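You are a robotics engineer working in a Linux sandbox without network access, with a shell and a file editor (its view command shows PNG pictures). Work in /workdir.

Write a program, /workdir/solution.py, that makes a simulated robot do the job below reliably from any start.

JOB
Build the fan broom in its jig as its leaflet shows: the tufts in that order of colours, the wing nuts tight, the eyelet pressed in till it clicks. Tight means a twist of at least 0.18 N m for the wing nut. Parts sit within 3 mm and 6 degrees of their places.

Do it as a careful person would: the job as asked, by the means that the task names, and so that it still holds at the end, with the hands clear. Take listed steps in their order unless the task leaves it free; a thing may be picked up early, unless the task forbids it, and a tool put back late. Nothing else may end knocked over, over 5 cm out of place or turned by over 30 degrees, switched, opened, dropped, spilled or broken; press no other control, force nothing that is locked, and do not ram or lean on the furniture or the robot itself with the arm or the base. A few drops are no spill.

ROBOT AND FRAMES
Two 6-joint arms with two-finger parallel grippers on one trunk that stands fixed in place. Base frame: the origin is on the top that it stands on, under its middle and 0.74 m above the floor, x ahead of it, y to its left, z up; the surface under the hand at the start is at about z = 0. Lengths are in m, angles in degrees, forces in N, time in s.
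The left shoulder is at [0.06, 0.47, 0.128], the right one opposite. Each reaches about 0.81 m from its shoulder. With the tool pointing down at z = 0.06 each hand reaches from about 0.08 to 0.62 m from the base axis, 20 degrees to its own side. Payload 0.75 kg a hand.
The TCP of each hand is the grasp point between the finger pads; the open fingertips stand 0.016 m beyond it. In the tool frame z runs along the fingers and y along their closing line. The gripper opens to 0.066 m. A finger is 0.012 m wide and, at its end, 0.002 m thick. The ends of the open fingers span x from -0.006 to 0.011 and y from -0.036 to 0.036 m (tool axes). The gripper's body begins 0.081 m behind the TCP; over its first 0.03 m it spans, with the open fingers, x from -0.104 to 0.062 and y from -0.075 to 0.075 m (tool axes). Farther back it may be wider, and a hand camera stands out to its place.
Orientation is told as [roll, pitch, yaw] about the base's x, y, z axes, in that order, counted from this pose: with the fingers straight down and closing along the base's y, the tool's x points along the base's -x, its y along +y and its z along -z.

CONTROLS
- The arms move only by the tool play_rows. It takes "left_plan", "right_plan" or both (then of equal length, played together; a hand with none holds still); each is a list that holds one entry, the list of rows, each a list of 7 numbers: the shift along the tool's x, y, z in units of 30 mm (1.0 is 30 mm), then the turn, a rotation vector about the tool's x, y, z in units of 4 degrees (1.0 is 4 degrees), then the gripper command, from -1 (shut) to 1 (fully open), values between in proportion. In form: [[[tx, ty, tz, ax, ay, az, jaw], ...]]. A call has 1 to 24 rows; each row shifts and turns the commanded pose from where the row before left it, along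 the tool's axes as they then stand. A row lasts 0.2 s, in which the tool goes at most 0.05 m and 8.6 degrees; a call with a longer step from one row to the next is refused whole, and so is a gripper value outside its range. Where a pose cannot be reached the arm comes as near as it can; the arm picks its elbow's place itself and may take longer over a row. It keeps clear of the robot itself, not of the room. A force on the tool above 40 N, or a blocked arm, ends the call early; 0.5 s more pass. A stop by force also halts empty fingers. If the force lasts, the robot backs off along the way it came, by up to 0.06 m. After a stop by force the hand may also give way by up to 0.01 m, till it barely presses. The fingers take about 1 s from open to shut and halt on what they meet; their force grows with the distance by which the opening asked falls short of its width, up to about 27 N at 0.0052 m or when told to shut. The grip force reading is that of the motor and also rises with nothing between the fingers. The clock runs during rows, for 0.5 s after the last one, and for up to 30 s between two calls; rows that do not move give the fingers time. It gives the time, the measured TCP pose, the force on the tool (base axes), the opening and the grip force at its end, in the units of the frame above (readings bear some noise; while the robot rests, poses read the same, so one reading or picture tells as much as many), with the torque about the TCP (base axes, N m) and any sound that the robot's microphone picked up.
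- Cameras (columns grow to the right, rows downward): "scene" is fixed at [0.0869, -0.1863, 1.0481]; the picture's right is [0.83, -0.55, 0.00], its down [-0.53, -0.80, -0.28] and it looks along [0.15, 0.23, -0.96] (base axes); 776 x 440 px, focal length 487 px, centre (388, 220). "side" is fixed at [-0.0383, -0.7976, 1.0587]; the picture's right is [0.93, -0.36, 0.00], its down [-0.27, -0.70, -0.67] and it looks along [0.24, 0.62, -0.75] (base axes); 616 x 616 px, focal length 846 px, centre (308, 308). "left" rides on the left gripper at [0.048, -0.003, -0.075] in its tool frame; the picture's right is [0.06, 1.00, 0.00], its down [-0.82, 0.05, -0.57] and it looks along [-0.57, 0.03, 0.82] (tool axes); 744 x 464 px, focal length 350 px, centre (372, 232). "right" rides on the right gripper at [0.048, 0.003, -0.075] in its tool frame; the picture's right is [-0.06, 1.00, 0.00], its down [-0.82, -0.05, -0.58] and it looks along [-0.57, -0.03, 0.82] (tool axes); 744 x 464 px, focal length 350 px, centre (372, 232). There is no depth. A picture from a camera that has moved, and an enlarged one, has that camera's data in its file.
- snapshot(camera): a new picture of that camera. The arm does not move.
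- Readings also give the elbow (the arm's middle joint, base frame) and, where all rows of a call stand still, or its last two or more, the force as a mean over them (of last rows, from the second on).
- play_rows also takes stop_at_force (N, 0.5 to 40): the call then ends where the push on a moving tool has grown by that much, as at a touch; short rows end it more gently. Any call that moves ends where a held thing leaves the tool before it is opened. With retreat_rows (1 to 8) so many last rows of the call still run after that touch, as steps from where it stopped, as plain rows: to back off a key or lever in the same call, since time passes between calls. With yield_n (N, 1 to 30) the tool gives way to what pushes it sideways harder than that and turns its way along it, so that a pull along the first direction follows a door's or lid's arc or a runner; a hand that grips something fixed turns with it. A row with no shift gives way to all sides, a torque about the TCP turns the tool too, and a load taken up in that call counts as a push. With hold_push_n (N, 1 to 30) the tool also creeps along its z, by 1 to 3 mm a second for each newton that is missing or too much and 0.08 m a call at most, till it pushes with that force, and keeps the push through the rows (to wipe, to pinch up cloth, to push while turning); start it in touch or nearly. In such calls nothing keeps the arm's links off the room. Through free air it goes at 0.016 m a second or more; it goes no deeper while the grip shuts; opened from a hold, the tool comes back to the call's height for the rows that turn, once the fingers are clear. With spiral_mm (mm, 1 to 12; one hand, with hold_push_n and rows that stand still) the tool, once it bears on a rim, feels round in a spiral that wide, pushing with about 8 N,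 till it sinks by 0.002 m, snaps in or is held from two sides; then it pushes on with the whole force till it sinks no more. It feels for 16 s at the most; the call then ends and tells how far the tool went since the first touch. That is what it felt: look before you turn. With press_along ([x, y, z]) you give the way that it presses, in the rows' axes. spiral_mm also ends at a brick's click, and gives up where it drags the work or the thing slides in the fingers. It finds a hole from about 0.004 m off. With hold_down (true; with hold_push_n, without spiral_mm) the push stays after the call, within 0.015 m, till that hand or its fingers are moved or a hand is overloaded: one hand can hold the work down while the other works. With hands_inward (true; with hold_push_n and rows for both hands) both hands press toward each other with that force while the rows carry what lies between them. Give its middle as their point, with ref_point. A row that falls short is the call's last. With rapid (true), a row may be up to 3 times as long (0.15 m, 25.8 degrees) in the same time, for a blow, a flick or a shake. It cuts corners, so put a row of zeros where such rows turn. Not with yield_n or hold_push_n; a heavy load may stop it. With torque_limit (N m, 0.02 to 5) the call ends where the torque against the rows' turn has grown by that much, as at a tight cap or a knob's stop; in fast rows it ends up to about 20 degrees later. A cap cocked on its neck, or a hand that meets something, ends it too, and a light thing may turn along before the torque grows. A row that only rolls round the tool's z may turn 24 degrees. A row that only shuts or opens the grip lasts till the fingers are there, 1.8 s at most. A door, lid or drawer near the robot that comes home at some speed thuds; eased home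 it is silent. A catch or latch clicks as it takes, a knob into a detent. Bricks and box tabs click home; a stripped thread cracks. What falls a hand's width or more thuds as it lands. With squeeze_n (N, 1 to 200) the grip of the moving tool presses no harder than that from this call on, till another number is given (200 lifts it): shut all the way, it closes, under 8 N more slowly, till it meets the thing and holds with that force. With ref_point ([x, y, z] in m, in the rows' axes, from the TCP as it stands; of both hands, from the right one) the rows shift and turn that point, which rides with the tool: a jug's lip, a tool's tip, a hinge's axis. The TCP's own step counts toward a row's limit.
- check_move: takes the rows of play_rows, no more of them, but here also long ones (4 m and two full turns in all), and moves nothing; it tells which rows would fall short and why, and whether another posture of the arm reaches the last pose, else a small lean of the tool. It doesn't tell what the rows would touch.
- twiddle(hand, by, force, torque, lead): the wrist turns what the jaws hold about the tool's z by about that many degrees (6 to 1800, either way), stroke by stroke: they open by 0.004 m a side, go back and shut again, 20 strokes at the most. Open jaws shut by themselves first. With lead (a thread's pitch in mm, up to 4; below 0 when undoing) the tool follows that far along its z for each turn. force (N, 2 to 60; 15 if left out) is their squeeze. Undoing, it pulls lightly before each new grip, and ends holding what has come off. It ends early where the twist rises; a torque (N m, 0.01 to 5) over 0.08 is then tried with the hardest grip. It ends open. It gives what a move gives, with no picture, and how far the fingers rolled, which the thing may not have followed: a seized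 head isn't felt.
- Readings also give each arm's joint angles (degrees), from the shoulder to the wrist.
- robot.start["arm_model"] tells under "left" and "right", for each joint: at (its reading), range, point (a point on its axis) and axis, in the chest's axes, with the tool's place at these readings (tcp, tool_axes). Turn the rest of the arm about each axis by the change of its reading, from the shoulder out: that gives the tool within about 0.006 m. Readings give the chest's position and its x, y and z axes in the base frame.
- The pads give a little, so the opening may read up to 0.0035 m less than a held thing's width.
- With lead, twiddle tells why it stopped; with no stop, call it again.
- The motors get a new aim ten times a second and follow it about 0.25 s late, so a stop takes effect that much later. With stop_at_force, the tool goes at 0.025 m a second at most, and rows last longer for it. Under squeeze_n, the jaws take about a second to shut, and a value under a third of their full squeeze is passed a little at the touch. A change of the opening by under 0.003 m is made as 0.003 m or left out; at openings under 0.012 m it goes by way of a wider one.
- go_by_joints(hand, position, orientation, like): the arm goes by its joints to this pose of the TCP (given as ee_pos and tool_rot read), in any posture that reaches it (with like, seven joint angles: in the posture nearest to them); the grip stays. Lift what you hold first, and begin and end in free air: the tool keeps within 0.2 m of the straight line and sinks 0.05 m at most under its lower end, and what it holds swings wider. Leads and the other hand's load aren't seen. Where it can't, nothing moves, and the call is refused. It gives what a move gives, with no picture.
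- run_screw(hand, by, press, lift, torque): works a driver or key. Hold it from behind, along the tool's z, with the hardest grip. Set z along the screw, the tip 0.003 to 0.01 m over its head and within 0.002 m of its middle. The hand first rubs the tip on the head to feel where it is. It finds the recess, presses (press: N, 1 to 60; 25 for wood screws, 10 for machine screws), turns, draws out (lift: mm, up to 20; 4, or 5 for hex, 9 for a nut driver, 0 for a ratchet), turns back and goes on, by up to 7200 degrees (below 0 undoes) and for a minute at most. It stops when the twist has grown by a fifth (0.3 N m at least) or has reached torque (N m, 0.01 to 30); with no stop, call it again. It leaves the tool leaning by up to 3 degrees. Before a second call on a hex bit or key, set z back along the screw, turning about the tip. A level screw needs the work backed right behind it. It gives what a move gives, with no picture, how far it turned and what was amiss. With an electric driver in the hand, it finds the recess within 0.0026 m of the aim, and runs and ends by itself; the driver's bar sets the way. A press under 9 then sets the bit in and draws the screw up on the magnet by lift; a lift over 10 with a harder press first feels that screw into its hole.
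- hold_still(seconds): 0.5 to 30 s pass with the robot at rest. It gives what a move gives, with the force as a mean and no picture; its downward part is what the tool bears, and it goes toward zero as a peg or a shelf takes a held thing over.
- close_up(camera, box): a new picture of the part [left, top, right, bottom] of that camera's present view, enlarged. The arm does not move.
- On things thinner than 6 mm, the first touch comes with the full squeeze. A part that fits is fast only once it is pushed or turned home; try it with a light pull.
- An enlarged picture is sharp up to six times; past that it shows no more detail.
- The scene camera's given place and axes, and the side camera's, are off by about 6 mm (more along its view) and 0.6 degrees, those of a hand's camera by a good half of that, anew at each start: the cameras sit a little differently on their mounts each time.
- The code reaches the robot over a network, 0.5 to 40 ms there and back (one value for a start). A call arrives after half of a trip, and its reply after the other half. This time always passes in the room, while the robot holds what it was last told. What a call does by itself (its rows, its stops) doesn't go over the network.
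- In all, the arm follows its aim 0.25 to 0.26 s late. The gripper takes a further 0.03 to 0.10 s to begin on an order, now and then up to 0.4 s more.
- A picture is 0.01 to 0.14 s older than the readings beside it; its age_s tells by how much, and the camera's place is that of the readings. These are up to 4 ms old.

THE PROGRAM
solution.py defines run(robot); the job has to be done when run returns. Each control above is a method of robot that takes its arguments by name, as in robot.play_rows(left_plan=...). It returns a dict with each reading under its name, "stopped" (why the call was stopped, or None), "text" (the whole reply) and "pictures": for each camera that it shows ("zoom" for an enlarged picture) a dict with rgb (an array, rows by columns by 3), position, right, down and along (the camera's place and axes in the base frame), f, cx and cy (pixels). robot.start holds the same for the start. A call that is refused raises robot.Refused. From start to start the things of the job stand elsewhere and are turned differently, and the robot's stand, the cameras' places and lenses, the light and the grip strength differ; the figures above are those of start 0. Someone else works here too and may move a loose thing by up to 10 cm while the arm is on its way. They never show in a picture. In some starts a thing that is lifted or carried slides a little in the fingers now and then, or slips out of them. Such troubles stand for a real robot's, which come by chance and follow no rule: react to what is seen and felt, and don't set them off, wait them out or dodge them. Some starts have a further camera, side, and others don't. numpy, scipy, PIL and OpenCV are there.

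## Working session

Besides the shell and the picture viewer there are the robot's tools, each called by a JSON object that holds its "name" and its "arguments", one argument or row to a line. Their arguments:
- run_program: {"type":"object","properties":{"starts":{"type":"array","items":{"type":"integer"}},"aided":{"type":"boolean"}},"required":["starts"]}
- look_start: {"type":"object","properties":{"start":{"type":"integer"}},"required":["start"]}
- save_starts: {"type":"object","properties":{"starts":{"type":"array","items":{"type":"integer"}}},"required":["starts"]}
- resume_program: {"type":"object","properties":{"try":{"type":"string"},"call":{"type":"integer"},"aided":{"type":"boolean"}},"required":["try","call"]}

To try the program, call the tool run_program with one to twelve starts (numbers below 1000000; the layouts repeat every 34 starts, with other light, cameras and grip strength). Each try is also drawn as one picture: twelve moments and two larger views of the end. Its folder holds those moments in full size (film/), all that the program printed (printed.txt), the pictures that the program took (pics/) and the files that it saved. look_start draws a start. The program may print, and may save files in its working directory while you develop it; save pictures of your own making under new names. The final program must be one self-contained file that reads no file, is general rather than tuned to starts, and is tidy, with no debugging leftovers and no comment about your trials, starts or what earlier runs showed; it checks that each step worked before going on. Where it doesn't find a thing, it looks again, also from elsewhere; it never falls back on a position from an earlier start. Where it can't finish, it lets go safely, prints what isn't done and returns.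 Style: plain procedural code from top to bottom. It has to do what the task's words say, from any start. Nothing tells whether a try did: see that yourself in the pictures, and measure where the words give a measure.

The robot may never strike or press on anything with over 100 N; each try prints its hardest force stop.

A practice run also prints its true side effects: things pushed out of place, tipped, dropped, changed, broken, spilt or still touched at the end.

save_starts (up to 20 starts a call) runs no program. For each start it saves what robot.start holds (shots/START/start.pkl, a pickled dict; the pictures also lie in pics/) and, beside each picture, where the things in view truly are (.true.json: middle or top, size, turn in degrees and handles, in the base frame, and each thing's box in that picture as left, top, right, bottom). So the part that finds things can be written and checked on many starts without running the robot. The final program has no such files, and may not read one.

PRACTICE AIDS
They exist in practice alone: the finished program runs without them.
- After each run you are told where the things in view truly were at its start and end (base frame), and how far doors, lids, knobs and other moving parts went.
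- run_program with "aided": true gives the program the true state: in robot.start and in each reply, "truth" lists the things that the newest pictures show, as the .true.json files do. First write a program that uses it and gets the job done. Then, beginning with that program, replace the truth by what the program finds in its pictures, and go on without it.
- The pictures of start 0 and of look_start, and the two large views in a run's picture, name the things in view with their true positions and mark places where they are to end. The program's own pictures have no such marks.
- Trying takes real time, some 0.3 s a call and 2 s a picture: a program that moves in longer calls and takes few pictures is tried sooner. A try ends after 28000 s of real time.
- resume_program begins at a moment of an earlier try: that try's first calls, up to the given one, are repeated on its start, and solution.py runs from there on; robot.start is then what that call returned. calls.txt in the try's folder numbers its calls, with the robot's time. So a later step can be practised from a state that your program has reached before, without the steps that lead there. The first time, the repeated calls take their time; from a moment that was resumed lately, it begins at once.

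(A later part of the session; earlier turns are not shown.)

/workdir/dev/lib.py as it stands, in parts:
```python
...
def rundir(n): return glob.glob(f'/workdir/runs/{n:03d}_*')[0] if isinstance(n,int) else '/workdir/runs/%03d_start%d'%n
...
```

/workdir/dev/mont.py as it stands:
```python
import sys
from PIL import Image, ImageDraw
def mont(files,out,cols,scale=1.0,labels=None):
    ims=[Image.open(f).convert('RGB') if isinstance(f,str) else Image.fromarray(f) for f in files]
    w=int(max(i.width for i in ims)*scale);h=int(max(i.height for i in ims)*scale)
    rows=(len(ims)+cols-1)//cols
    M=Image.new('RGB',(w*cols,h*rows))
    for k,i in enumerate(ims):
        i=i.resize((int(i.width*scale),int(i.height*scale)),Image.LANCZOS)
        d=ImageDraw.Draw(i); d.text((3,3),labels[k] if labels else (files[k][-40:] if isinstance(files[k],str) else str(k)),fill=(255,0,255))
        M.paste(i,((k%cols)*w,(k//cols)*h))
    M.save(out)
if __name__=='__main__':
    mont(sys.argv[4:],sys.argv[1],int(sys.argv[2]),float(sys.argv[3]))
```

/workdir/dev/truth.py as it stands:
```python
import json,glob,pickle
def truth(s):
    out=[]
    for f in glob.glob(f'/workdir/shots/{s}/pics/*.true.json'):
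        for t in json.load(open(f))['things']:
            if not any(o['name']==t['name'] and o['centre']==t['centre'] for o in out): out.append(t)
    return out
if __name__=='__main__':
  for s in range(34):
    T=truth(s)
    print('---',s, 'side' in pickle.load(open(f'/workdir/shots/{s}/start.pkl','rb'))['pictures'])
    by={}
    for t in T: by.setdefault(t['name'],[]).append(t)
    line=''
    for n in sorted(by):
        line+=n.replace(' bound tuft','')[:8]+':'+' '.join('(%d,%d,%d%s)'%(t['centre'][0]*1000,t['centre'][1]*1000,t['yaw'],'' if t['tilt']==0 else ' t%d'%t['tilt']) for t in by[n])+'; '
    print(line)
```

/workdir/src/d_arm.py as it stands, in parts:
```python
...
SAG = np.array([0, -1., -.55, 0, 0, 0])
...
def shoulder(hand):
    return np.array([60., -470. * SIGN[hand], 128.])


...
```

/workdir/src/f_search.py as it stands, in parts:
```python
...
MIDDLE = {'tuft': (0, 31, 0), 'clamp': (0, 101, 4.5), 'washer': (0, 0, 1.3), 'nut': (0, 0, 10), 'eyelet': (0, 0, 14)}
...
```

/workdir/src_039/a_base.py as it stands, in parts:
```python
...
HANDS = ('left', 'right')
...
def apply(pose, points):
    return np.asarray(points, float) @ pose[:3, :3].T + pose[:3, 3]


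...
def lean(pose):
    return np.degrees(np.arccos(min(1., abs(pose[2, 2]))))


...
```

```bash
cd /workdir; cat src/i_finish.py; cat dev/hook.py; cat exp/n1.py; cat dev/sum.py dev/seg.sh
```

```text
# ---------------------------------------------------------------- tightening the nuts and pressing the eyelet home

NUT_START, NUT_HOME = 51., 45.3
FORK, FORK_OPEN = 22., 50.
STROKE_END = 110.


def wrist_angle(hand):
    return SIGN[hand] * ARM[hand]['q'][5]


def over(hand, point, leaning):
    """The tool with the middle of its axis at a point, leaning towards its shoulder, the wrist at its middle."""
    return shift(*point) @ pointing(bearing(hand, point), -leaning)


def working_lean(point):
    """The hand that reaches a point most nearly from straight above, and how far it has to lean."""
    for leaning in range(0, 31, 2):
        for hand in sorted(HANDS, key=lambda hand: norm(point[:2] - shoulder(hand)[:2])):
            q = joints_for(hand, over(hand, point, leaning) @ shift(z=-TIP[2] - 30))
            if q is not None and q[2] > 40:
                return hand, leaning
    raise Trouble('no hand reaches a nut from above')


def look_at_nut(hand, part, stud):
    """The nut's pose on its stud as the hand's camera has it, and its height over the jig."""
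    jig = look_at_seat(hand, stud, ROOM['jig'])
    pic = close_look(hand, part, jig @ stud @ shift(z=NUT_HOME + 3), 12)
    fits = [fit_part(pic, part, jig @ stud @ flat(0, 0, yaw, z), 1.5) for z in (NUT_START, NUT_HOME) for yaw in range(0, 180, 20)]
    pose, share = max(fits, key=lambda fit: fit[1])
    if share < .4:
        forget(part, 'was not seen on its stud')
    part['pose'] = ROOM['jig'] @ inv(jig) @ pose
    return pose, (inv(jig) @ pose)[2, 3]


def feels_tight(hand, centre):
    """Turn slowly, with both fingers on the wings, till the twist is reached twice at the same place."""
    stops = []
    while len(stops) < 5:
        roll(hand, -12)
        settle(hand, centre @ turn('z', wrist_angle(hand) - SIGN[hand] * joints_for(hand, centre)[5]) @ shift(-2.5), .8, 3)
        if 'torque' not in (roll(hand, min(50, STROKE_END + 55 - wrist_angle(hand)), 2.1, torque_limit=.27) or ''):
            return False
        stops.append(wrist_angle(hand))
        if len(stops) > 1 and abs(stops[-1] - stops[-2]) < 6:
            return True
    return False


def tighten(part):
    """Spin a nut down with the fingers as a fork beside its wings, and make it tight; tells whether it is."""
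    stud = shift(*part['seat'][:2, 3])
    hand, leaning = working_lean(apply(ROOM['jig'] @ stud, (0, 0, 53)))
    height = 60 + leaning / 10
    take_turn(hand)
    ARM[hand]['jaw'] = FULL_OPEN
    travel(hand, over(hand, apply(ROOM['jig'] @ stud, (0, 0, height)), leaning) @ shift(z=7 - TIP[2] - 30))
    pose, foot = look_at_nut(hand, part, stud)
    centre = over(hand, apply(pose, (0, 0, height - foot)), leaning) @ shift(z=7 - TIP[2])

    def rolled(angle):
        return centre @ turn('z', angle - SIGN[hand] * joints_for(hand, centre)[5])

    along = wrap(heading(inv(rolled(0)) @ pose) + 10, 180) - 10
    ARM[hand]['jaw'] = FORK_OPEN
    slide(hand, rolled(along) @ shift(z=-30))
    go(hand, rolled(along), 6, .7)
    tight = False
    for stroke in range(24):
        jaws(hand, FORK)
        if ARM[hand]['width'] > FORK + 3:
            jaws(hand, FORK_OPEN)
            roll(hand, -60 if wrist_angle(hand) > -100 else 60)
            continue
        gentle = stroke > 2 * (foot - NUT_HOME) - 4
        stop = roll(hand, STROKE_END - wrist_angle(hand), 9 if gentle else 20, torque_limit=.1)
        tight = 'torque' in (stop or '') and feels_tight(hand, centre)
        roll(hand, -20)
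        jaws(hand, FORK_OPEN)
        if tight:
            break
        roll(hand, -180 if wrist_angle(hand) > 15 else -1)
        if stop:
            settle(hand, rolled(wrist_angle(hand)), .8, 3)
    back_off(hand, FORK_OPEN)
    return look_at_nut(hand, part, stud)[1] < NUT_HOME + 1.8 and tight


def press_home(part):
    """Press on the eyelet's head with the fingertips till it clicks; tells whether it did."""
    if 'snap' in ROOM['heard'] or 'click' in ROOM['heard']:
        return True
    hand, leaning = working_lean(apply(part['pose'], (0, 0, 21)))
    arm, touching = ARM[hand], shift(-TIP[0], 0, -TIP[2])
    take_turn(hand)
    arm['jaw'] = FULL_OPEN
    travel(hand, over(hand, apply(part['pose'], (0, 0, 21)), leaning) @ touching @ shift(z=-25))
    pose, share = fit_part(close_look(hand, part, part['pose'], 8), part, part['pose'], 2)
    if share < .35:
        forget(part, 'was not seen in its hole')
    top = over(hand, apply(pose, (0, 0, 21)), leaning) @ touching
    jaws(hand, 14)
    go(hand, top @ shift(z=-2), 8, .6)
    call('play_rows', **{hand + '_plan': [[[0., 0., 0., 0., 0., 0., arm['jaw'] / 33 - 1]] * 14]}, hold_push_n=30)
    resync(hand)
    for depth in (14, 18, 23):
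        if 'snap' not in ROOM['heard'] and 'click' not in ROOM['heard']:
            play(hand, [arm['sent'] @ shift(z=depth)], depth / 3)
            resync(hand)
    back_off(hand, 14)
    return 'snap' in ROOM['heard'] or 'click' in ROOM['heard']


# ---------------------------------------------------------------- the job

TUFTS = ((0, BLUE), (-1, YELLOW), (1, YELLOW), (-2, RED), (2, RED), (-3, GREEN), (3, GREEN))


def list_parts():
    """The parts in the leaflet's order, each with its seat in the jig."""
    parts = [make_part('tuft', colour, turn('z', -slot * SLOT_PITCH) @ shift(0, SLOT_END + .2, 27)) for slot, colour in TUFTS]
    parts.append(make_part('clamp', seat=shift(z=FAN_TOP)))
    parts += [make_part(kind, seat=shift(*stud, z)) for kind, z in (('washer', CLAMP_TOP), ('nut', NUT_START)) for stud in STUDS]
    return parts + [make_part('eyelet', seat=shift(*EYE_HOLE, 19.5))]


def fit_in(part):
    """Seat a part if it does not sit yet, and make it fast if it needs that; tells whether it is finished."""
    if not part['done']:
        ROOM['heard'] = ''
        if not bring(part):
            return False
    part['fast'] = {'nut': tighten, 'eyelet': press_home}.get(part['kind'], bool)(part)
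    return part['fast']


def unfinished():
    return [part for part in PARTS if not (part['done'] and part['fast'])]


def keep_trying(step, part, tries):
    """Repeat a step till it has worked; gives None, or why it did not."""
    reason = f'the {name(part)} did not go into place'
    for _ in range(tries):
        try:
            recover()
            if step(part):
                return None
        except Trouble as trouble:
            reason = str(trouble)
    return reason


def build():
    """Do the steps in order; gives None, or why the next one cannot be done."""
    search(PARTS)
    for part in PARTS:
        if is_in_the_way(part):
            keep_trying(lambda part: bring(part, aside=True), part, 5)
    for _ in range(2 * len(PARTS)):
        reason = keep_trying(fit_in, unfinished()[0], 14)
        if not reason and len(seated('tuft')) == len(TUFTS):
            check_tufts()
        if reason or not unfinished():
            return reason
    return 'the tufts do not stay in their slots'


def run(robot):
    PARTS[:] = list_parts()
    try:
        set_up(robot)
        reason = build()
    except Trouble as trouble:
        reason = str(trouble)
    for step in (recover, lambda: park('left'), lambda: park('right')):
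        try:
            step()
        except Trouble as trouble:
            print(f'While clearing the hands: {trouble}.')
    print(f'Not done: {", ".join(map(name, unfinished()))}; {reason}.' if unfinished() else 'The broom is built.')

# ================= DEV HOOKS =================
import pickle as _pk, time as _time, sys as _sys, os as _os, re as _re
LOG=[]; CALLS=[]; _T0=_time.time()
np.set_printoptions(precision=2,suppress=True,linewidth=200)
_call=call
def call(control,**a):
    moment(); t=_time.time(); reply=_call(control,**a)
    ROOM['after']={h:(ARM[h]['sent'],ARM[h]['jaw']) for h in HANDS}
    ROOM['t']=reply.get('t',ROOM.get('t',0)); ROOM['reply']=reply
    if 'truth' in reply: ROOM['truth']=reply['truth']
    CALLS.append((control,_time.time()-t,{h:(ARM[h]['q'].copy(),inverse(h,ARM[h]['sent'])) for h in HANDS},[k[:-5] for k in a if k.endswith('_plan')],reply.get('stopped'),{h:reply.get(h+'_contact_force',[0]*3)+reply.get(h+'_ft_torque',[0]*3) for h in HANDS},_stack()))
    if reply.get('stopped'): say('STOP',reply['stopped'][:110],_stack()[:3])
    for l in reply.get('text','').splitlines():
        if l.startswith('heard'): say(l)
    return reply
_LOGF=open('log.txt','w')
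def say(*a): print('[%d t%.0f p%d]'%(len(CALLS),ROOM.get('t',0),len(LOG)),*a,flush=True,file=_LOGF)
def _stack():
    f=_sys._getframe(2); tag=[]
    while f and len(tag)<7:
        if f.f_code.co_name not in('traced','_run') and f.f_code.co_name[0]!='<': tag.append(f.f_code.co_name)
        f=f.f_back
    return tag
_prepare=prepare
def prepare(camera,raw):
    pic=_prepare(camera,raw); r=dict(raw); r['rgb']=cv2.imencode('.png',np.asarray(raw['rgb']))[1]
    LOG.append(dict(camera=camera,raw=r,pose=pic['pose'],gains=CAMERA[camera]['gains'],stack=_stack(),call=len(CALLS),truth=ROOM.get('truth'),
        arm={k:v for k,v in ARM[camera].items() if k!='part'} if camera in HANDS else None,jig=ROOM.get('jig'),fits=[]))
    pic['log']=LOG[-1]
    return pic
_fit=fit_model
def fit_model(model,pic,guess,doubt,reaches,frame=None,edges=outline,play=()):
    pics=[pic]; out=_fit(model,pic,guess,doubt,reaches,frame,edges,play); fr=guess if frame is None else frame
    name=next(((p['kind'],p['colour']) for p in PARTS if p['model']['planes'] is model.get('planes')),('jig',None)); who=_stack()
    for pic in pics:
        if 'log' in pic: pic['log']['fits'].append(dict(name=name,who=who[:2],guess=guess,pose=out[0],share=out[1],points=model['points']))
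    if 'set_up' not in who and 'look_at_nut' not in who[:2] and 'look_at_seat' not in who[:2] and 'track' not in who: say('  fit',who[who[0]=='fit_part'],name[0],'%.2f'%out[1],out[2],untwist(inv(fr)@out[0]@inv(guess)@fr).round(1),*([out[4].round(1)] if len(play) else []))
    return out
def trace(name,show):
    f=globals().get(name)
    if f is None: return
    def traced(*a,**k):
        t=_time.process_time()
        try: out=f(*a,**k)
        except Trouble as e: say(name,'TROUBLE',e); raise
        s=show(out,*a,**k)
        if s is not None: say(name,*s,*(['cpu %.1f'%(_time.process_time()-t)] if _time.process_time()-t>2 else []))
        return out
    globals()[name]=traced
def where(p): return None if p['pose'] is None else (middle_of(p).round().astype(int).tolist(),round(heading(p['pose'])),round(lean(p['pose'])))
trace('spot_metal',lambda o,pic,part,point,r:(part['kind'],'%.2f'%o[0],point.round()) if o[0]>.3 else None)
trace('scan',lambda o,cam,cells:(cam,'missing',[p['kind'] for p in PARTS if p['pose'] is None]))
trace('search',lambda o,parts,near=None:(o,[(p['kind'],where(p)) for p in parts]))
def _tt(part):
    w={'clamp':'bar'}.get(part['kind'],name(part).replace(' tuft',''))
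    T=[t for t in ROOM.get('truth') or [] if w in t['name']]; m=(ROOM['jig']@part['seat'])[:2,3]
    T=sorted(T,key=lambda t:norm(np.array(t['centre'][:2])*1000-m))[:1]
    return [(np.round(np.array(t['centre'])*1000).astype(int).tolist(),t['yaw'],t['tilt'],t.get('foot_top_z')) for t in T]
trace('plan',lambda o,part,seats,aside=False:('TROUBLE no plan',where(part)) if o is None else ('=====',name(part),where(part),o[0],'seat' if o[4] else 'rest %s'%o[3][:2,3].round(),'w%d/%d'%(o[1]['width'],o[1]['opening']),'lean %d,%d'%(lean(o[2]@o[1]['pose']),lean(o[3]@o[1]['pose'])),'cost %.0f'%ROOM.get('plan cost',0)))
trace('pick',lambda o,hand,part,hold:(o,'width %.1f'%ARM[hand]['width']))
trace('find_again',lambda o,hand,part:(where(part),))
def _rt(hand,v): return apply(turn('z',-bearing(hand,tool(hand)[:3,3])),v).round(1)
trace('sink',lambda o,hand,goal,drop:(' ',round(drop,1),_rt(hand,held_off(hand,goal)[:3])))
trace('lower',lambda o,hand,goal:(_rt(hand,held_off(hand,goal)[:3]),untwist(inv(goal)@tool(hand)@ARM[hand]['held'])[3:].round(1)))
trace('look_at_seat',lambda o,hand,seat,guess:(['%.2f'%f['share'] for f in LOG[-1]['fits']],(o@seat-guess@seat)[:3,3].round(1),ROOM['play'].round(1)))
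_BO=[]
trace('binding_off',lambda o,pic,part,seat:_BO.append(round(float(o),1)))
def _bo(o): s=list(_BO); _BO.clear(); return (s,'MOVED' if len(seated('tuft'))<7 else '')
trace('check_tufts',_bo)
trace('try_seat',lambda o,hand,seat,aim:(bool(o),aim))
trace('find_mark',lambda o,hand,jig:(o[:2,3].round(1),))
trace('check_seat',lambda o,hand,part,seat,jig:(o,untwist(inv(ROOM['jig']@seat)@part['pose']).round(1),_tt(part)))
trace('look_at_nut',lambda o,hand,part,stud:('foot %.1f'%o[1],'yaw %.0f'%heading(o[0]),_tt(part)))
trace('roll',lambda o,hand,angle,step=24.,**k:('%.0f'%angle,k,'at %.1f'%wrist_angle(hand),'w %.1f'%ARM[hand]['width'],ROOM['reply'][hand+'_contact_force']) if k else None)
def _held(hand):
    part=ARM[hand]['part']; p=tool(hand)@ARM[hand]['held']; w={'clamp':'bar'}.get(part['kind'],name(part).replace(' tuft',''))
    c=apply(p,{'tuft':(0,83.5,0),'clamp':(0,86,4.5),'eyelet':(0,0,10.5)}.get(part['kind'],MIDDLE[part['kind']]))
    T=sorted([t for t in ROOM.get('truth') or [] if w in t['name']],key=lambda t:norm(np.array(t['centre'])*1000-c))[:1]
    tl=np.degrees(np.arcsin(abs(p[2,1]))) if part['kind']=='tuft' else lean(p)
    return [('err',(c-np.array(t['centre'])*1000).round().astype(int).tolist(),'tilt %.0f/%d'%(tl,t['tilt'])) for t in T]
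_lih=look_in_hand
def look_in_hand(hand):
    old=ARM[hand]['held']; ok=_lih(hand); pin=shift(*ARM[hand]['hold']['pinch']); d=untwist(inv(pin)@ARM[hand]['held']@inv(old)@pin)
    say('held',[s for s in _stack() if s not in('check_hold','look_in_hand')][:1],d[[0,2,4]].round(1),'SLID' if max(abs(d[0]),abs(d[2]),abs(d[4])/3)>2.2 else '','%.2f/%d'%(max(f['share'] for f in LOG[-1]['fits']),len(LOG[-1]['fits'])),'' if ok else 'UNSEEN',_held(hand)); return ok
for _n in('tighten','press_home','feels_tight','put_aside','put_down','insert','bring','look_in_hand','travel','check_hold'): trace(_n,(lambda o,*a,**k:(o,)) if _n in('tighten','press_home','feels_tight','put_aside') else lambda o,*a,**k:None)
MOMENTS={}
def moment():
    arms={h:dict(ARM[h]) for h in HANDS}
    for h,(s,j) in ROOM.get('after',{}).items(): arms[h].update(sent=s,jaw=j)
    idx={h:[i for i,p in enumerate(PARTS) if p is arms[h].get('part')] for h in HANDS}
    MOMENTS['%.2f'%ROOM.get('t',0)]=(arms,{k:v for k,v in ROOM.items() if k not in('robot','reply','truth')},[dict(p) for p in PARTS],len(CALLS),idx,{c:dict(v) for c,v in CAMERA.items()})
def dump():
    moment(); _pk.dump(MOMENTS,open('moments.pkl','wb'))
    _pk.dump(LOG,open('log.pkl','wb')); _pk.dump(CALLS,open('calls.pkl','wb'))
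    _pk.dump((ARM,{k:v for k,v in ROOM.items() if k not in('robot','reply')},CAMERA,PARTS),open('state.pkl','wb'))
    say('real %.0f s, in calls %.0f s'%(_time.time()-_T0,sum(c[1] for c in CALLS)))
START=int((_re.findall(r'start(\d+)',_os.getcwd()) or [-1])[-1])
def tell_truth(word):
    J=[t for t in ROOM.get('truth') or [] if word in t['name']]
    h=ROOM.get('near'); J=[t for t in J if h is None or norm(np.array(t['centre'][:2])*1000-h)<40]
    say('TRUTH',[(t['name'][:6],t['centre'],t['yaw'],t['tilt'],t['foot_top_z']) for t in J])
def restore(robot,run=None):
    if not robot.start.get('t',0)>0: return False
    import glob
    for f in sorted(glob.glob('/workdir/runs/%s_start%d/moments.pkl'%('%03d'%run if run else '*',START)))[::-1]:
        M=_pk.load(open(f,'rb')); k=min(M,key=lambda k:abs(float(k)-robot.start['t']))
        if abs(float(k)-robot.start['t'])<.45: break
    else: raise Exception('no moment %s'%robot.start['t'])
    a,r,p,n,idx,cams=M[k]
    ARM.update(a); ROOM.update(r,robot=robot,reply=robot.start); PARTS[:]=p; CALLS[:]=[('x',0,None,[],None)]*n; CAMERA.update(cams)
    for q in PARTS: q.update({k:v for k,v in make_part(q['kind'],q['colour']).items() if k in('solids','model','pieces')})
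    for h in HANDS: ARM[h]['part']=PARTS[idx[h][0]] if idx[h] else None
    for q,n in zip(PARTS,list_parts()): q['seat']=n['seat']
    ROOM['play']=np.r_[ROOM.get('play',[]),np.zeros(6)][:6]; rebuild_jig(); lay_out_room()
    say('restored from',f); return True

class Cap(BaseException): pass
_fit_in=fit_in; _TRIES={}
def fit_in(part):
    k=id(part); _TRIES[k]=_TRIES.get(k,0)+1
    if _TRIES[k]>CAP_TRIES+2*(part['kind']=='nut') or _time.time()-_T0>CAP_REAL: say('CAP TROUBLE capped'); raise Cap()
    return _fit_in(part)
CAP_TRIES,CAP_REAL=5,3000

def build():
    search(PARTS)
    for part in PARTS:
        if part['kind']=='nut':
            for k in range(5):
                try:
                    recover()
                    if bring(part,aside=True) and lean(part['pose'])<10: break
                except Trouble as t: pass
            say('NUT',where(part),_tt(dict(part,seat=inv(ROOM['jig'])@part['pose'])) if part['pose'] is not None else None)
    part=PARTS[8]
    for k,pitch in enumerate((None,16,-16,24,8)):
        keep=HOLDS['washer']
        if pitch is not None: HOLDS['washer']=[h for h in keep if h['sag']==0 or abs(lean(h['pose'])-abs(pitch))<1 and np.sign(h['pose'][2,0])==np.sign(pitch)]
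        try:
            recover(); bring(part,aside=True)
        except Trouble as t: pass
        HOLDS['washer']=keep
    return 'exp'
import sys,re,glob
# compact story of a run: sum.py RUN [STARTS...]  (env FROM=kind)
run=int(sys.argv[1]); starts=sys.argv[2:] or sorted((re.search(r'start(\d+)',d).group(1) for d in glob.glob('/workdir/runs/%03d_*'%run)),key=int)
for s in starts:
    out=[]; cur=None
    for l in open('/workdir/runs/%03d_start%s/log.txt'%(run,s)):
        m=re.match(r'\[(\d+) t(\d+) p(\d+)\] (.*)',l)
        if not m: continue
        n,t,p,x=m.groups()
        if x.startswith('plan ====='):
            k=re.match(r'plan ===== (.*?) \(.*\) (left|right) (seat|rest)',x); c=re.search(r'cost (\d+)',x).group(1)
            nm=k.group(1); nm=nm[0].upper() if 'tuft' in nm else nm[0]
            out.append(' %s%s%s@%s'%(nm+'w'*(' w10/' in x),k.group(2)[0] if k.group(3)=='rest' else k.group(2)[0].upper(),'(%s)'%c if int(c)>12 else '',p)); last=''
        elif 'TROUBLE' in x:
            r=x.split('TROUBLE')[1].strip()[:46].replace('the ','')
            if not out or out[-1]!='{%s}'%r: out.append('{%s}'%r)
        elif x.startswith('check_seat'): out.append('+' if 'True' in x[:16] else '-')
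        elif x.startswith('try_seat False'): out.append('x')
        elif x.startswith('check_tufts'): out.append('{MOVED}' if 'MOVED' in x else '')
        elif 'UNSEEN' in x: out.append('u')
        elif 'SLID' in x: out.append('~')
        elif x.startswith('pick False'): out.append('?')
        elif x.startswith('tighten'): out.append('T' if 'True' in x else 't!')
        elif x.startswith('press_home'): out.append('P' if 'True' in x else 'p!')
        elif x.startswith('search'): out.append('S' if 'True' in x[:12] else 's!')
        elif x.startswith('heard'): out.append('<%s>'%x[7:12])
        elif x.startswith('STOP') and 'torque' not in x and 'held thing' not in x: out.append('[%s]'%x.split(':')[1][:25])
        elif x.startswith('real'): out.append(' '+x.split(',')[0])
    print('==',s,''.join(out)[:int(__import__('os').environ.get('MAX',900))])
#!/bin/bash
# seg.sh RUN START P0 P1 [grep -v pattern]
awk -v a=$3 -v b=$4 '{p=$3; gsub(/[^0-9]/,"",p); if (p+0>=a && p+0<=b) print}' /workdir/runs/$(printf %03d $1)_start$2/log.txt | grep -v -E "${5:-spot_metal|fit recognise}" | sed -E 's/ t[0-9]+ p/ p/; s/ +/ /g' | cut -c1-${W:-170}
```

```bash
cd /workdir; MAX=500 python3 dev/sum.py 40; cat dev/calls.py dev/lib.py dev/show.py
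```

```text
== 1 S nr(17)@23? nr(17)@24 nr(29)@29? nr(26)@30{fingers missed nut} nr(26)@32? nwr(35)@33{fingers missed nut} nwr(36)@35?{no plan ([36, -107, 7], -170, 90) cpu 21.1}{nut lies where no hand can take it}S nr(50)@38 nl(16)@43 wr(20)@48 wl(20)@53<thud>{left arm was stopped: stopped in row 23 (l}S wl(21)@59{washer slipped out of fingers}S wl(24)@65~ wl(18)@70 real 1327 s
== 2 S nr(54)@21 nr(18)@26? nr(18)@27 nr(17)@32? nr(17)@33 nl(16)@38? nl(16)@39? nl(16)@40{nut was not where it had been seen}S nl(16)@43 wr(21)@48 wr(22)@53 wr(21)@58[ the force on the tool pa]{fingers missed washer} wr(24)@60~ wr(57)@65~ real 1307 s
== 6 S nr(18)@31 nwl(20)@36? nwl(20)@37 nr(19)@42? nr(19)@43 wr(21)@48 wr(21)@53{washer was not where it had been seen}S{no plan ([192, -259, -5], 0, 0)}{washer lies where no hand can take it}S wr(25)@123 wr(57)@128{right arm was stopped: stopped in row 15 (} real 1535 s
== 8 S nr(16)@22? nr(16)@23[ the force on the tool pa]{nut slipped out of fingers}S nr(16)@28{a pose is out of reach} nr(16)@31 nwr(24)@36? nr(23)@37? nr(23)@38{fingers missed nut} nr(23)@40{nut was not where it had been seen}S nwr(25)@43? nwr(20)@44~ wr(18)@49 wr(20)@54 wr(20)@59 wr(23)@64~ wr(18)@69 real 1311 s
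== 10 S nwr(22)@25? nwr(22)@26~ nr(17)@31 nr(16)@36 wr(22)@41 wr(21)@46~ wr(21)@51 wr(24)@56 wr(57)@61? real 1460 s
== 11 S nwl(20)@29{nut was not where it had been seen}S nl(17)@32? nl(17)@33? nl(17)@34? nl(17)@35? nr(16)@36 nwr(20)@41? nwr(20)@42{nut was gone when hand came down}S nr(20)@51 wr(18)@56 wr(20)@61 wr(20)@66 wr(24)@71~{no plan ([352, -594, -4], -44, 0)}{washer lies where no hand can take it} real 1690 s
== 14 S nwr(23)@25? nwr(23)@26? nwr(23)@27? nwr(23)@28? nwr(23)@29? nr(16)@30{nut was not where it had been seen}S nr(25)@36{fingers missed nut} nr(25)@38? nr(16)@39? nr(16)@40? nl(18)@41? nl(18)@42 wr(20)@47 wr(20)@52~ wr(20)@57?{no plan ([397, -528, -4], -121, 1)}{washer lies where no hand can take it}S{no plan ([395, -528, -4], -1, 0)}{washer lies where no hand can take it} real 1233 s
== 19 S nl(50)@26? nwr(22)@27 nr(16)@32 nr(17)@37 wr(18)@42 wr(20)@47 wl(20)@52~ wl(23)@57 wl(18)@62 real 1145 s
== 21 S nr(20)@29? nr(20)@30? nr(20)@31? nr(20)@32{fingers missed nut} nr(20)@34{a pose is out of reach} nwr(20)@35{fingers missed nut} nwr(20)@37{fingers missed nut} nwr(20)@39{fingers missed nut} nwr(20)@41{fingers missed nut} nwr(20)@43{fingers missed nut} nr(17)@45? nr(17)@46{fingers missed nut} nr(17)@48{fingers missed nut} nr(17)@50{fingers missed nut} nr(17)@52{fingers missed nut} wr(19)@54{fingers missed washer} wr(21)@56{fingers missed washer} wr(20)@58{fingers missed washer} wr(24)@60{finger
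== 26 S nl(19)@29{no plan ([535, -32, 7], 82, 90)}{nut lies where no hand can take it}S nr(59)@36{nut was not where it had been seen}S nr(59)@39 nr(17)@44 nwr(19)@49{fingers missed nut} nwr(19)@51? nwr(19)@52{fingers missed nut} nwr(19)@54{fingers missed nut} nwr(19)@56{fingers missed nut} wr(21)@58{fingers missed washer} wr(23)@60{fingers missed washer} wr(22)@62{fingers missed washer} wr(24)@64{fingers missed washer} wr(58)@66{fingers missed washer} real 1662 s
== 29 S nwr(26)@35? nwr(26)@36{fingers missed nut} nwr(26)@38{fingers missed nut} nwr(26)@40{fingers missed nut} nwr(26)@42{fingers missed nut} nl(19)@44? nl(19)@45 nwl(56)@50{nut was not where it had been seen}S nr(16)@64? nr(16)@65{fingers missed nut} nr(16)@67{fingers missed nut} nr(16)@69{nut was gone when hand came down} wr(20)@71{fingers missed washer} wr(22)@73{fingers missed washer} wr(21)@75{fingers missed washer} wr(24)@77{fingers missed washer} wr(23)@79{fingers missed washer} real 1655 s
== 32 S nr(17)@31{fingers missed nut} nr(17)@33? nwr(30)@34{fingers missed nut} nwr(31)@36? nr(17)@37{nut slipped out of fingers} nwr(26)@39? nwr(24)@40{nut slipped out of fingers}S nwr(29)@81{fingers missed nut} nwr(29)@83? nr(17)@84? nwr(21)@85? nwr(21)@86~ wr(18)@91 wr(20)@96 wr(20)@101?{no plan ([573, -394, -4], -74, 1)}{washer lies where no hand can take it}S{no plan ([573, -392, -5], 0, 1)}{washer lies where no hand can take it} real 1919 s
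exec(open('/workdir/dev/lib.py').read())
run=(int(sys.argv[1]),int(sys.argv[2])); a,b=int(sys.argv[3]),int(sys.argv[4]); h=sys.argv[5]
loadstate(run); C=pickle.load(open(rundir(run)+'/calls.pkl','rb')); off=ARM[h]['offsets']
p0=apply(forward(h,C[a][2][h][0]+off),TIP); r=p0-shoulder(h); r[2]=0; r/=norm(r); B=np.array([r,np.cross((0,0,1),r),(0,0,1)])
for i in range(a,b):
    c=C[i]
    if not c[3] and c[0]!='go_by_joints': continue
    q,s=c[2][h]; print(i+1,c[6][2:5],'rtz',(B@(apply(forward(h,q+off),TIP)-p0)).round(1),'cmd-read',(s-q).round(2),'F',(B@c[5][h][:3]).round())
print(q.round())
import glob,sys,pickle,time,os
sys.path.insert(0,'/workdir/dev')
for _f in sorted(glob.glob('/workdir/src/[a-y]_*.py')): exec(compile(open(_f).read(),_f,'exec'))
from mont import mont
from truth import truth
np.set_printoptions(precision=2,suppress=True,linewidth=200)
def start(s): return pickle.load(open(f'/workdir/shots/{s}/start.pkl','rb'))
def u8(a): return np.clip(a,0,255).astype(np.uint8)
def overlay(pic,model,pose,s=2,im=None,col=(0,255,0),edges=None):
    if im is None: im=cv2.resize(u8(pic['rgb']),None,fx=s,fy=s,interpolation=cv2.INTER_CUBIC)
    P=model['points'][(edges or outline)(model,pic,pose)[0]]
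    for u,v in project(pic,P,pose)[0]: cv2.circle(im,(int(u*s*16)-8,int(v*s*16)-8),16,col,-1,cv2.LINE_AA,4)
    return im
def true_jig(s):
    T=truth(s); w=[t for t in T if t['name']=='broom stock']
    c=w[0]['centre'] if w else {14:(.335,-.075),19:(.335,-.025)}[s]
    return flat(c[0]*1000,c[1]*1000-15,0)
def rundir(n): return glob.glob(f'/workdir/runs/{n:03d}_*')[0] if isinstance(n,int) else '/workdir/runs/%03d_start%d'%n
def loadlog(n):
    L=pickle.load(open(rundir(n)+'/log.pkl','rb'))
    for l in L: l['raw']['rgb']=cv2.imdecode(l['raw']['rgb'],1)
    return L
def loadstate(n):
    a,r,c,p=pickle.load(open(rundir(n)+'/state.pkl','rb')); ARM.update(a); ROOM.update(r); CAMERA.update(c); PARTS[:]=p
    for q in PARTS: q.update({k:v for k,v in make_part(q['kind'],q['colour']).items() if k in('solids','model','pieces')})
    ROOM['model']=make_model(jig_solids(),3)
def repic(l):
    if l['arm']: ARM[l['camera']].update(l['arm'])
    CAMERA.setdefault(l['camera'],dict(pose=l['pose']))['gains']=l['gains']
    pic=prepare(l['camera'],l['raw']); pic['pose']=l['pose']
    return pic
COLS=dict(red=RED,yellow=YELLOW,green=GREEN,blue=BLUE)
def tpose(t):
    n=t['name'].split()[-1]; x,y,z=np.array(t['centre'])*1000; a=t['yaw']
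    if n=='nut': return flat(x,y,a,7)@turn('x',90)@shift(z=-10) if t['tilt']>45 else flat(x,y,a,z-10)
    if n=='washer': return flat(x,y,0,12)
    if n=='eyelet': return flat(x,y,0,0)
    if n=='bar': return flat(x,y,a+90)@shift(0,-86)
    return flat(x,y,a+90,7)@shift(0,-83.5)
def true_parts(s):
    out=[]
    for t in truth(s%34):
        n=t['name'].split()[-1]
        if n in('nut','washer','eyelet','bar','tuft'):
            p=dict(_PT.setdefault((n,t['name']),None) or make_part({'bar':'clamp'}.get(n,n),COLS.get(t['name'].split()[0]))); _PT[n,t['name']]=dict(p); p['pose']=tpose(t); out.append(p)
    return out
_PT={}
def say(*a): print(*a)
def scatter(series,w=300,h=240,title='',lim=None):
    im=np.full((h,w,3),255,np.uint8); X=np.concatenate([s[0] for s in series]); Y=np.concatenate([s[1] for s in series])
    x0,x1,y0,y1=lim or (X.min(),X.max()+1e-9,Y.min(),Y.max()+1e-9)
    f=lambda x,y:(int(8+(x-x0)/(x1-x0)*(w-16)),int(h-8-(y-y0)/(y1-y0)*(h-16)))
    cv2.line(im,f(x0,0),f(x1,0),(200,200,200)); cv2.line(im,f(0,y0),f(0,y1),(200,200,200))
    for (xs,ys),c in zip(series,[(220,0,0),(0,150,0),(0,0,220),(0,0,0),(200,120,0),(150,0,150)]*5):
        for x,y in zip(xs,ys): cv2.circle(im,f(x,y),2,c,-1)
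    cv2.putText(im,title+' x%.2f..%.2f y%.2f..%.2f'%(x0,x1,y0,y1),(2,10),0,.35,(0,0,0)); cv2.rectangle(im,(0,0),(w-1,h-1),(0,0,0))
    return im
_MOM={}
def at_moment(run,l):
    if run not in _MOM: _MOM[run]=list(pickle.load(open(rundir(run)+'/moments.pkl','rb')).values())
    a,r,p,n,idx,cams=min(_MOM[run],key=lambda m:abs(m[3]-l['call']+.6))
    ROOM.update(r); PARTS[:]=[dict(q) for q in p]; ARM.update({h:dict(v) for h,v in a.items()})
    for h in HANDS: ARM[h]['part']=PARTS[idx[h][0]] if idx[h] else None
# usage: show.py RUN START idx idx ...  -> viz/show.png : logged pictures with best fit overlays
from lib import *
run=(int(sys.argv[1]),int(sys.argv[2])); loadstate(run); L=loadlog(run); ims=[]
mods={(p['kind'],p['colour']):make_part(p['kind'],p['colour'])['model'] for p in PARTS}
cols=int(os.environ.get('COLS',3)); S=float(os.environ.get('S',.7)); RAW=os.environ.get('RAW')
for i in map(int,sys.argv[3:]):
    l=L[i]; at_moment(run,l); pic=repic(l); im=u8(pic['rgb']).copy()
    if l['fits'] and not RAW:
        f=max(l['fits'],key=lambda f:f['share'])
        m=mods.get(f['name']) or dict(ROOM['model'])
        im=overlay(pic,m,l['fits'][0]['guess'],1,im,(255,0,255)); im=overlay(pic,m,f['pose'],1,im)
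    im=cv2.resize(im,None,fx=S,fy=S,interpolation=cv2.INTER_AREA if S<1 else cv2.INTER_CUBIC)
    cv2.putText(im,'%d %s %s'%(i,[s for s in l['stack'] if s not in('take','take_close','close_look')][:1],['%.2f'%f['share'] for f in l['fits']][:3]),(3,14),0,.5,(255,255,0),1); ims.append(im)
h=max(i.shape[0] for i in ims); w=max(i.shape[1] for i in ims)
out=np.zeros((h*((len(ims)+cols-1)//cols),w*min(cols,len(ims)),3),np.uint8)
for k,im in enumerate(ims): out[k//cols*h:k//cols*h+im.shape[0],k%cols*w:k%cols*w+im.shape[1]]=im
cv2.imwrite('/workdir/viz/show.png',out[...,::-1])
```

```bash
cd /workdir; dev/seg.sh 40 21 28 37; dev/py <<'EOF'
for st in (1,2,6,8,10,11,14,19,21,26,29,32):
    C=pickle.load(open(rundir((40,st))+'/calls.pkl','rb'))
    big=[]
    for i,c in enumerate(C):
        for h in c[3]:
            q,s=c[2][h]; d=s-q-SAG
            big.append((np.abs(d[:3]).max(),i+1,h,c[6][:4],d.round(1),q.round()))
    first=[b for b in big if b[0]>2.5]
    print(st,len(first),len(big))
    for b in first[:2]: print('   ',*b[1:])
EOF
```

```text
[48 p29] scan scene missing [] cpu 159.3
[48 p29] search True [('tuft', ([164, -34, 7], 15, 0)), ('tuft', ([567, 206, 7], 5, 0)), ('tuft', ([189, 228, 7], 20, 0)), ('tuft', ([297, 206, 7], 5, 0)), ('tuft', ([474
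[48 p29] plan ===== nut ([228, -269, 7], -35, 90) right rest [ 530. -476.] w36/50 lean 25,55 cost 20 cpu 6.4
[50 p30] find_again ([227, -270, 7], -36, 90) cpu 3.0
[50 p30] pick False width 66.0 cpu 3.1
[50 p30] plan ===== nut ([227, -270, 7], -36, 90) right rest [ 510. -536.] w36/50 lean 25,55 cost 20 cpu 6.8
[52 p31] find_again ([228, -270, 7], -36, 90) cpu 2.8
[52 p31] pick False width 66.0 cpu 2.9
[52 p31] plan ===== nut ([228, -270, 7], -36, 90) right rest [ 530. -476.] w36/50 lean 25,55 cost 20 cpu 6.2
[54 p32] find_again ([228, -270, 7], -37, 90) cpu 3.0
[54 p32] pick False width 66.0 cpu 3.0
[54 p32] plan ===== nut ([228, -270, 7], -37, 90) right rest [ 510. -536.] w36/50 lean 25,55 cost 20 cpu 5.9
[56 p33] find_again ([228, -269, 7], -36, 90) cpu 2.8
[66 p34] fit pick nut 0.65 157 [ 0.3 -0.3 -0.3 1.1 1.5 0.7]
[76 p34] pick TROUBLE the fingers missed the nut
[76 p34] bring TROUBLE the fingers missed the nut
[76 p34] plan ===== nut ([228, -269, 7], -36, 90) right rest [ 510. -536.] w36/50 lean 24,55 cost 20 cpu 6.6
[78 p35] find_again ([227, -269, 7], -37, 90) cpu 2.8
[78 p35] pick TROUBLE a pose is out of reach
[78 p35] bring TROUBLE a pose is out of reach
[78 p35] NUT ([227, -269, 7], -37, 90) [([229, -268, 7], -35.0, 90, [0.0, 0.014])]
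[78 p35] plan ===== nut ([544, -110, 7], 10, 90) right rest [ 110. -196.] w10/16 lean 40,42 cost 20 cpu 5.6
[81 p36] find_again ([545, -113, 7], 9, 90) cpu 2.9
[91 p37] fit pick nut 0.91 225 [-0.3 -0.2 2.4 -0.2 -0.4 0.1]
[101 p37] pick TROUBLE the fingers missed the nut
[101 p37] bring TROUBLE the fingers missed the nut
[101 p37] plan ===== nut ([545, -113, 7], 9, 90) right rest [ 110. -196.] w10/16 lean 40,42 cost 20 cpu 5.7
1 7 187
    45 right ['play', 'glide', 'travel', 'pick'] [ 7.7  4.5  3.7 -4.9 -5.2 -1.4] [ 91.  -1. 129. -37.  62. -53.]
    65 right ['play', 'glide', 'travel', 'put_down'] [ 0.1  6.1  2.7 -7.3 -3.8 10.2] [ 89.  15. 109. -56.  46. 101.]
2 5 190
    14 left ['play', 'glide', 'travel', 'look_from'] [  3.   -1.8   1.4  -8.2  -0.5 -78.6] [ 59.  46.  37.  -7.  88. -47.]
    43 right ['play', 'glide', 'travel', 'pick'] [ 1.5  4.3  2.1 -1.9 -6.2 -3.3] [  45.   43.   52.  -19.   70. -124.]
6 6 130
    16 left ['play', 'glide', 'travel', 'look_from'] [  5.5   3.5  -7.3 -13.8   4.9 -79.6] [ 56.  43.  44.  -1.  83. -47.]
    95 left ['play', 'glide', 'travel', 'put_down'] [-0.   3.1  1.7  4.7 -3.  -5.1] [ 81.  41.  71.  39.  30. -32.]
8 5 189
    15 left ['play', 'glide', 'travel', 'look_from'] [  7.3  -0.5   0.3 -17.5   0.  -70.4] [ 67.  38.  55. -10.  74. -41.]
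    43 right ['play', 'glide', 'travel', 'pick'] [ 5.9  3.7  5.1 -5.8 -7.5 -1.2] [ 89.  -8. 137. -45.  63. -53.]
10 3 137
    14 left ['play', 'glide', 'travel', 'look_from'] [  2.9  -1.5   1.1  -7.8  -0.5 -79. ] [ 58.  45.  39.  -2.  87. -48.]
    67 right ['play', 'glide', 'travel', 'put_down'] [-16.5   4.7   5.2  -8.2  -7.3  40.5] [ 30.  41.  66. -39.  96.  61.]
11 7 144
    15 left ['play', 'glide', 'travel', 'look_from'] [  7.1  -1.9   1.7 -17.3  -0.7 -71.2] [ 68.  39.  54. -12.  74. -41.]
    54 left ['play', 'glide', 'travel', 'pick'] [-19.5   7.5  14.1  29.  -21.9  50. ] [ 69.  -1. 114.  20.  63.  28.]
14 5 94
    11 left ['play', 'glide', 'travel', 'look_from'] [-0.1  1.8 -2.6 -0.   1.2  0.1] [63. 45. 37. -2. 98. 42.]
    86 left ['play', 'glide', 'travel', 'pick'] [ 21.6  10.8   5.5 -15.5 -15.8 -14.3] [ 74.   1. 114. -35.  54. -72.]
19 8 155
    47 left ['play', 'glide', 'travel', 'pick'] [ 2.8  4.3  3.   0.7 -6.1 -5.7] [  67.   19.   89.    8.   75. -111.]
    50 left ['play', 'glide', 'travel', 'park'] [-8.9 -4.8  2.3 -0.9  2.7 13.7] [  9. -14. 102.   1.  92. -13.]
21 306 322
    14 left ['play', 'glide', 'travel', 'look_from'] [  7.4  -2.4   2.6 -18.3  -1.4 -78.4] [ 64.  49.  36. -12.  82. -40.]
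    57 right ['play', 'glide', 'slide', 'go'] [-0.4  5.2  0.5  3.2 -4.4 -4. ] [ 49. -26. 157.   2.  23. 171.]
26 187 254
    99 right ['play', 'glide', 'travel', 'put_down'] [ 0.1  3.   2.4  0.2 -4.2  1.1] [  2.  38.  72. -15. 103. -27.]
    109 right ['play', 'glide', 'travel', 'pick'] [ -6.5  -2.3  22.3  25.9 -26.4  17.5] [-16.   8. 107.  27.  63.  68.]
29 220 276
    24 right ['play', 'glide', 'travel', 'look_from'] [-4.9  1.7 -1.5 12.9  1.4 75.3] [56. 50. 33. 10. 80. 39.]
    62 right ['play', 'glide', 'travel', 'pick'] [ 23.9  10.8   6.1 -15.5 -10.8  -2.7] [ 95.   3. 118. -48.  64. -37.]
32 2 143
    16 left ['play', 'glide', 'travel', 'look_from'] [  7.3  -0.5   0.5 -17.5  -0.6 -70.4] [ 67.  39.  54. -11.  76. -41.]
    221 right ['play', 'glide', 'travel', 'put_down'] [ -7.7  19.6  -7.1   0.4 -11.3  37.4] [15. 19. 78.  1. 84. 34.]
```

```bash
cd /workdir; ls runs/040_start21 | head -20; sed -n 55,60p runs/040_start21/calls.txt | cut -c1-300; dev/py <<'EOF'
for st in (21,26,29):
    C=pickle.load(open(rundir((40,st))+'/calls.pkl','rb'))
    bad=0
    for i,c in enumerate(C):
        for h in c[3]:
            last = i+1>=len(C) or C[i+1][2][h][1].tolist()!=c[2][h][1].tolist() or not C[i+1][3]
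            q,s=c[2][h]; d=s-q-SAG
            if last and np.abs(d).max()>1.8 and bad<4:
                bad+=1; print(st,i+1,h,c[6][:4],d.round(1),q.round(),s.round())
EOF
```

```text
calls.pkl
calls.txt
film
film.png
log.pkl
log.txt
moments.pkl
pics
printed.txt
solution.py
state.pkl
55 257.8 s play_rows
56 257.9 s close_up
57 261.6 s play_rows
58 262.3 s play_rows
59 263.0 s play_rows
60 263.7 s play_rows
21 53 right ['play', 'glide', 'travel', 'pick'] [-0.8  0.9  0.4  1.5  0.  -2.2] [ 48. -29. 156.   3.  27. 169.] [ 48. -29. 156.   5.  27. 167.]
21 57 right ['play', 'glide', 'slide', 'go'] [-0.4  5.2  0.5  3.2 -4.4 -4. ] [ 49. -26. 157.   2.  23. 171.] [ 49. -21. 157.   6.  19. 167.]
21 58 right ['play', 'glide', 'settle', 'go'] [-0.4  5.2  0.5  3.3 -4.5 -4.1] [ 49. -26. 157.   2.  23. 171.] [ 49. -21. 157.   6.  19. 167.]
21 59 right ['play', 'glide', 'settle', 'go'] [-0.5  5.1  0.5  3.  -4.1 -3.9] [ 49. -25. 157.   3.  23. 171.] [ 49. -21. 157.   6.  18. 167.]
26 131 right ['play', 'jaws', 'back_off', 'put_down'] [-0.1 -0.6  0.4 -2.8  0.1  2.9] [-10.  13. 122.  84.  15. -94.] [-11.  11. 121.  81.  15. -91.]
26 136 right ['play', 'glide', 'slide', 'go'] [-2.4  3.1  1.3 -1.7 -1.9  2.3] [127. -13. 154. -42.  58. -49.] [125. -11. 154. -44.  56. -46.]
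26 137 right ['play', 'glide', 'settle', 'go'] [-2.3  3.1  1.2 -1.6 -1.8  2.3] [127. -13. 154. -42.  57. -49.] [125. -11. 154. -44.  56. -46.]
26 138 right ['play', 'glide', 'settle', 'go'] [-2.3  3.3  1.2 -1.6 -1.8  2.3] [127. -13. 154. -42.  57. -49.] [125. -11. 154. -44.  56. -46.]
29 67 right ['play', 'glide', 'slide', 'go'] [-2.9  4.4  0.6 -3.9 -3.5  2.8] [116.  11. 124. -59.  49. -47.] [113.  14. 124. -63.  46. -44.]
29 68 right ['play', 'glide', 'settle', 'go'] [-2.9  4.4  0.6 -3.9 -3.4  2.8] [116.  11. 124. -59.  49. -47.] [113.  14. 124. -63.  46. -44.]
29 69 right ['play', 'glide', 'settle', 'go'] [-2.8  4.6  0.6 -3.9 -3.4  2.9] [116.  11. 124. -59.  49. -47.] [113.  14. 124. -63.  45. -44.]
29 70 right ['play', 'glide', 'settle', 'go'] [-2.9  4.6  0.6 -4.1 -3.5  3. ] [116.  11. 124. -59.  49. -47.] [113.  14. 124. -63.  45. -44.]
```

```bash
cd /workdir; ls runs | cut -c1-3 | uniq -c | tail -5; dev/py <<'EOF'
for run in (39,40):
  for d in sorted(glob.glob('/workdir/runs/%03d_*'%run)):
    st=int(d.split('start')[1])
    try: L=pickle.load(open(d+'/log.pkl','rb'))
    except Exception: continue
    out={h:[] for h in HANDS}
    for l in L:
        if l['stack'][:4].count('pick') and 'find_again' not in l['stack'] and 'look_in_hand' not in l['stack'] and l['fits']:
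            f=l['fits'][-1]; k=f['name'][0]
            if f['share']<.7 or k=='jig': continue
            m=apply(f['pose'],MIDDLE[k]); nom={'tuft':7,'clamp':4.5,'washer':1.3 if m[2]<8 else 13.3,'nut':7 if lean(f['pose'])>45 else 10,'eyelet':14}[k]
            h=l['camera']; out[h].append((int(norm(m[:2]-shoulder(h)[:2])),k[0],round(m[2]-nom,1)))
    for h in HANDS:
        if len(out[h])>2: print(run,st,h[0],' '.join('%d%s:%+.0f'%o for o in sorted(out[h])))
EOF
```

```text
      3 036
      1 037
      1 038
      8 039
     12 040
39 11 l 252t:-1 261t:-1 306t:-1 358t:-1 380t:+1 408n:+1 582t:+1
39 11 r 244c:+0 398t:-2 437w:+1 460w:+1 480w:+1
39 14 l 220t:-2 298t:-2 355t:-1 377t:+1 399t:+0 430t:-3 452t:-1 578t:-1
39 14 r 330c:+2 367n:-0 453w:-1 483w:-0 505w:-0
39 17 l 302t:-0 348t:-1 440t:-0 453t:-1 503t:-0 648t:+1
39 17 r 251c:+2 280w:+2 405t:-2 456w:+3 521w:+2 573w:+33 581t:-3
39 2 l 150t:-1 184t:-1 403t:-0 448t:-1 455t:-1 477t:+0 530t:+2
39 2 r 277c:-0 278c:+0 280c:-0 282c:+0 283c:+0
39 29 l 200t:+0 207t:-1 294t:-1 304n:+1 381t:-1 425c:+1 471t:-2 481n:+1 492t:-2 542t:+20 577t:-1
39 29 r 368c:-0 537w:-0 566w:-0
39 3 l 267t:-1 293t:-1 331t:-1 414t:-2 450t:-3 501t:-2 534t:-3
39 3 r 286c:+0 429w:+1 451w:+1 480w:+0
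39 5 l 225t:-0 331t:-1 353t:+1 426t:-1 436t:-0 482t:-1 530t:-1
39 5 r 263c:+0 266c:+0 274c:+0 277c:+0 279c:+0
39 8 l 130t:+0 326t:-1 355t:-1 371t:-2 455t:-1 525t:-1 568t:-1
39 8 r 228c:+2 282n:-0 442w:+3 460w:+3 488w:+2 564t:+23
40 1 l 306w:+2 401w:+2 407w:+2 441w:+1 666n:+1
40 1 r 312n:-0 359n:-0 402n:-1 541w:+1
40 10 r 231w:+0 269w:+2 270w:+1 399n:-1 452n:+2 508w:-0 538n:-1
40 11 r 213n:+0 300w:+1 318w:+1 362n:+0 377w:+1 460w:+1
40 14 r 144n:-2 452w:-2 483w:-1
40 19 r 300n:+1 395n:+0 510w:+1 535n:+1
40 2 r 228w:+2 229w:+1 240n:+1 290w:+2 411n:-1 550w:+1 630n:+0
40 21 r 431n:+2 431n:+2 431n:+2 431n:+2 520w:+3 520w:+3 521w:+1 522w:-2 602n:+2 602n:+2 602n:+2 602n:+2 602n:+2
40 26 r 197n:-1 197n:-1 197n:-1 413n:+2 552w:+1 552w:+2 553w:+2 553w:+2 595n:+0
40 29 r 411n:+2 411n:+2 411n:+2 411n:+2 607w:+0 607w:+0 608w:+0 608w:+0 608w:+1
40 32 r 208n:+0 209n:-0 213n:-0 379n:-1 482w:-0 515w:-2 533n:+3
40 6 r 172n:+0 455w:-1 491w:-0 546w:+1
40 8 r 277n:-0 280n:-0 364w:+4 442w:+3
```

```bash
cd /workdir; dev/seg.sh 40 14 52 60 'xxx'; dev/seg.sh 40 11 71 78 'xxx'; cd dev; python3 show.py 40 14 52 53 54 55 56 57
```

```text
[134 p52] spot_metal washer 0.80 [ 512. -466. 2.]
[134 p52] fit recognise washer 0.68 65 [ 0.3 -1.8 -4.4 0.5 0.7 0.2]
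[134 p52] find_again ([513, -468, 1], -150, 0)
[134 p52] plan ===== washer ([513, -468, 1], -150, 0) right rest [ 390. -526.] w22/34 lean 15,15 cost 20 cpu 3.0
[136 p53] spot_metal washer 0.80 [ 513. -468. 1.]
[136 p53] fit recognise washer 0.94 90 [ 0.2 0.2 -2.2 0.2 -0.1 1. ]
[136 p53] find_again ([512, -467, 1], -44, 0)
[139 p54] fit pick washer 0.81 140 [-0. 0.6 -1.5 0.1 -0.2 0.1]
[148 p55] held ['pick'] [2.8 1.3 0.1] SLID 0.80/1 [('err', [-4, -3, -1], 'tilt 0/0')]
[148 p55] pick True width 19.2
[150 p56] held ['put_down'] [ 0.1 -0.1 1. ] 0.75/1 [('err', [-3, -3, -1], 'tilt 1/1')]
[156 p57] spot_metal washer 0.80 [ 394. -527. 4.]
[156 p57] fit recognise washer 0.65 62 [ 0.4 0.3 -3.7 -0.1 -0.1 0.3]
[156 p57] find_again ([395, -527, 1], -60, 0)
[156 p57] plan ===== washer ([395, -527, 1], -60, 0) right rest [ 510. -486.] w22/34 lean 15,15 cost 20 cpu 3.1
[158 p58] spot_metal washer 0.82 [ 395. -527. 1.]
[158 p58] fit recognise washer 0.72 74 [ 3.5 -2. -5.6 -0.2 0.7 -0.7]
[158 p58] find_again ([397, -528, -4], -121, 1)
[158 p58] pick False width 65.9
[158 p58] plan TROUBLE no plan ([397, -528, -4], -121, 1)
[158 p58] bring TROUBLE the washer lies where no hand can take it
[161 p60] spot_metal washer 0.79 [ 389. -529. 9.]
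[161 p60] fit recognise washer 0.69 66 [ 1. 0.3 -5.4 -0.1 0.4 -1. ]
[204 p71] spot_metal washer 0.95 [ 432. -535. 3.]
[204 p71] fit recognise washer 0.76 78 [ 2.4 1.2 -3.4 -0.2 0.3 0.9]
[204 p71] find_again ([435, -533, 1], -59, 0)
[204 p71] plan ===== washer ([435, -533, 1], -59, 0) right rest [ 350. -593.] w22/34 lean 24,24 cost 24 cpu 2.3
[206 p72] spot_metal washer 0.94 [ 435. -533. 1.]
[206 p72] fit recognise washer 0.65 60 [-0.1 0.3 -1.4 0. 0. -0.4]
[206 p72] find_again ([432, -534, 1], -45, 0)
[210 p73] fit pick washer 0.93 157 [-0.1 0.1 1. 0.1 0. 0.7]
[219 p74] held ['pick'] [ 3.6 1.9 -0.4] SLID 0.91/8 [('err', [0, 0, 1], 'tilt 1/0')]
[219 p74] pick True width 19.1
[221 p75] held ['put_down'] [ 0. -0. -0.6] 0.92/1 [('err', [0, 0, 2], 'tilt 1/0')]
[227 p76] spot_metal washer 0.83 [ 352. -594. 2.]
[227 p76] fit recognise washer 0.77 74 [-0.6 -0.7 -5.3 -0.1 0.1 0.8]
[227 p76] find_again ([352, -594, -4], -44, 0)
[227 p76] plan TROUBLE no plan ([352, -594, -4], -44, 0)
[227 p76] bring TROUBLE the washer lies where no hand can take it
[228 p76] real 1690 s, in calls 330 s
```

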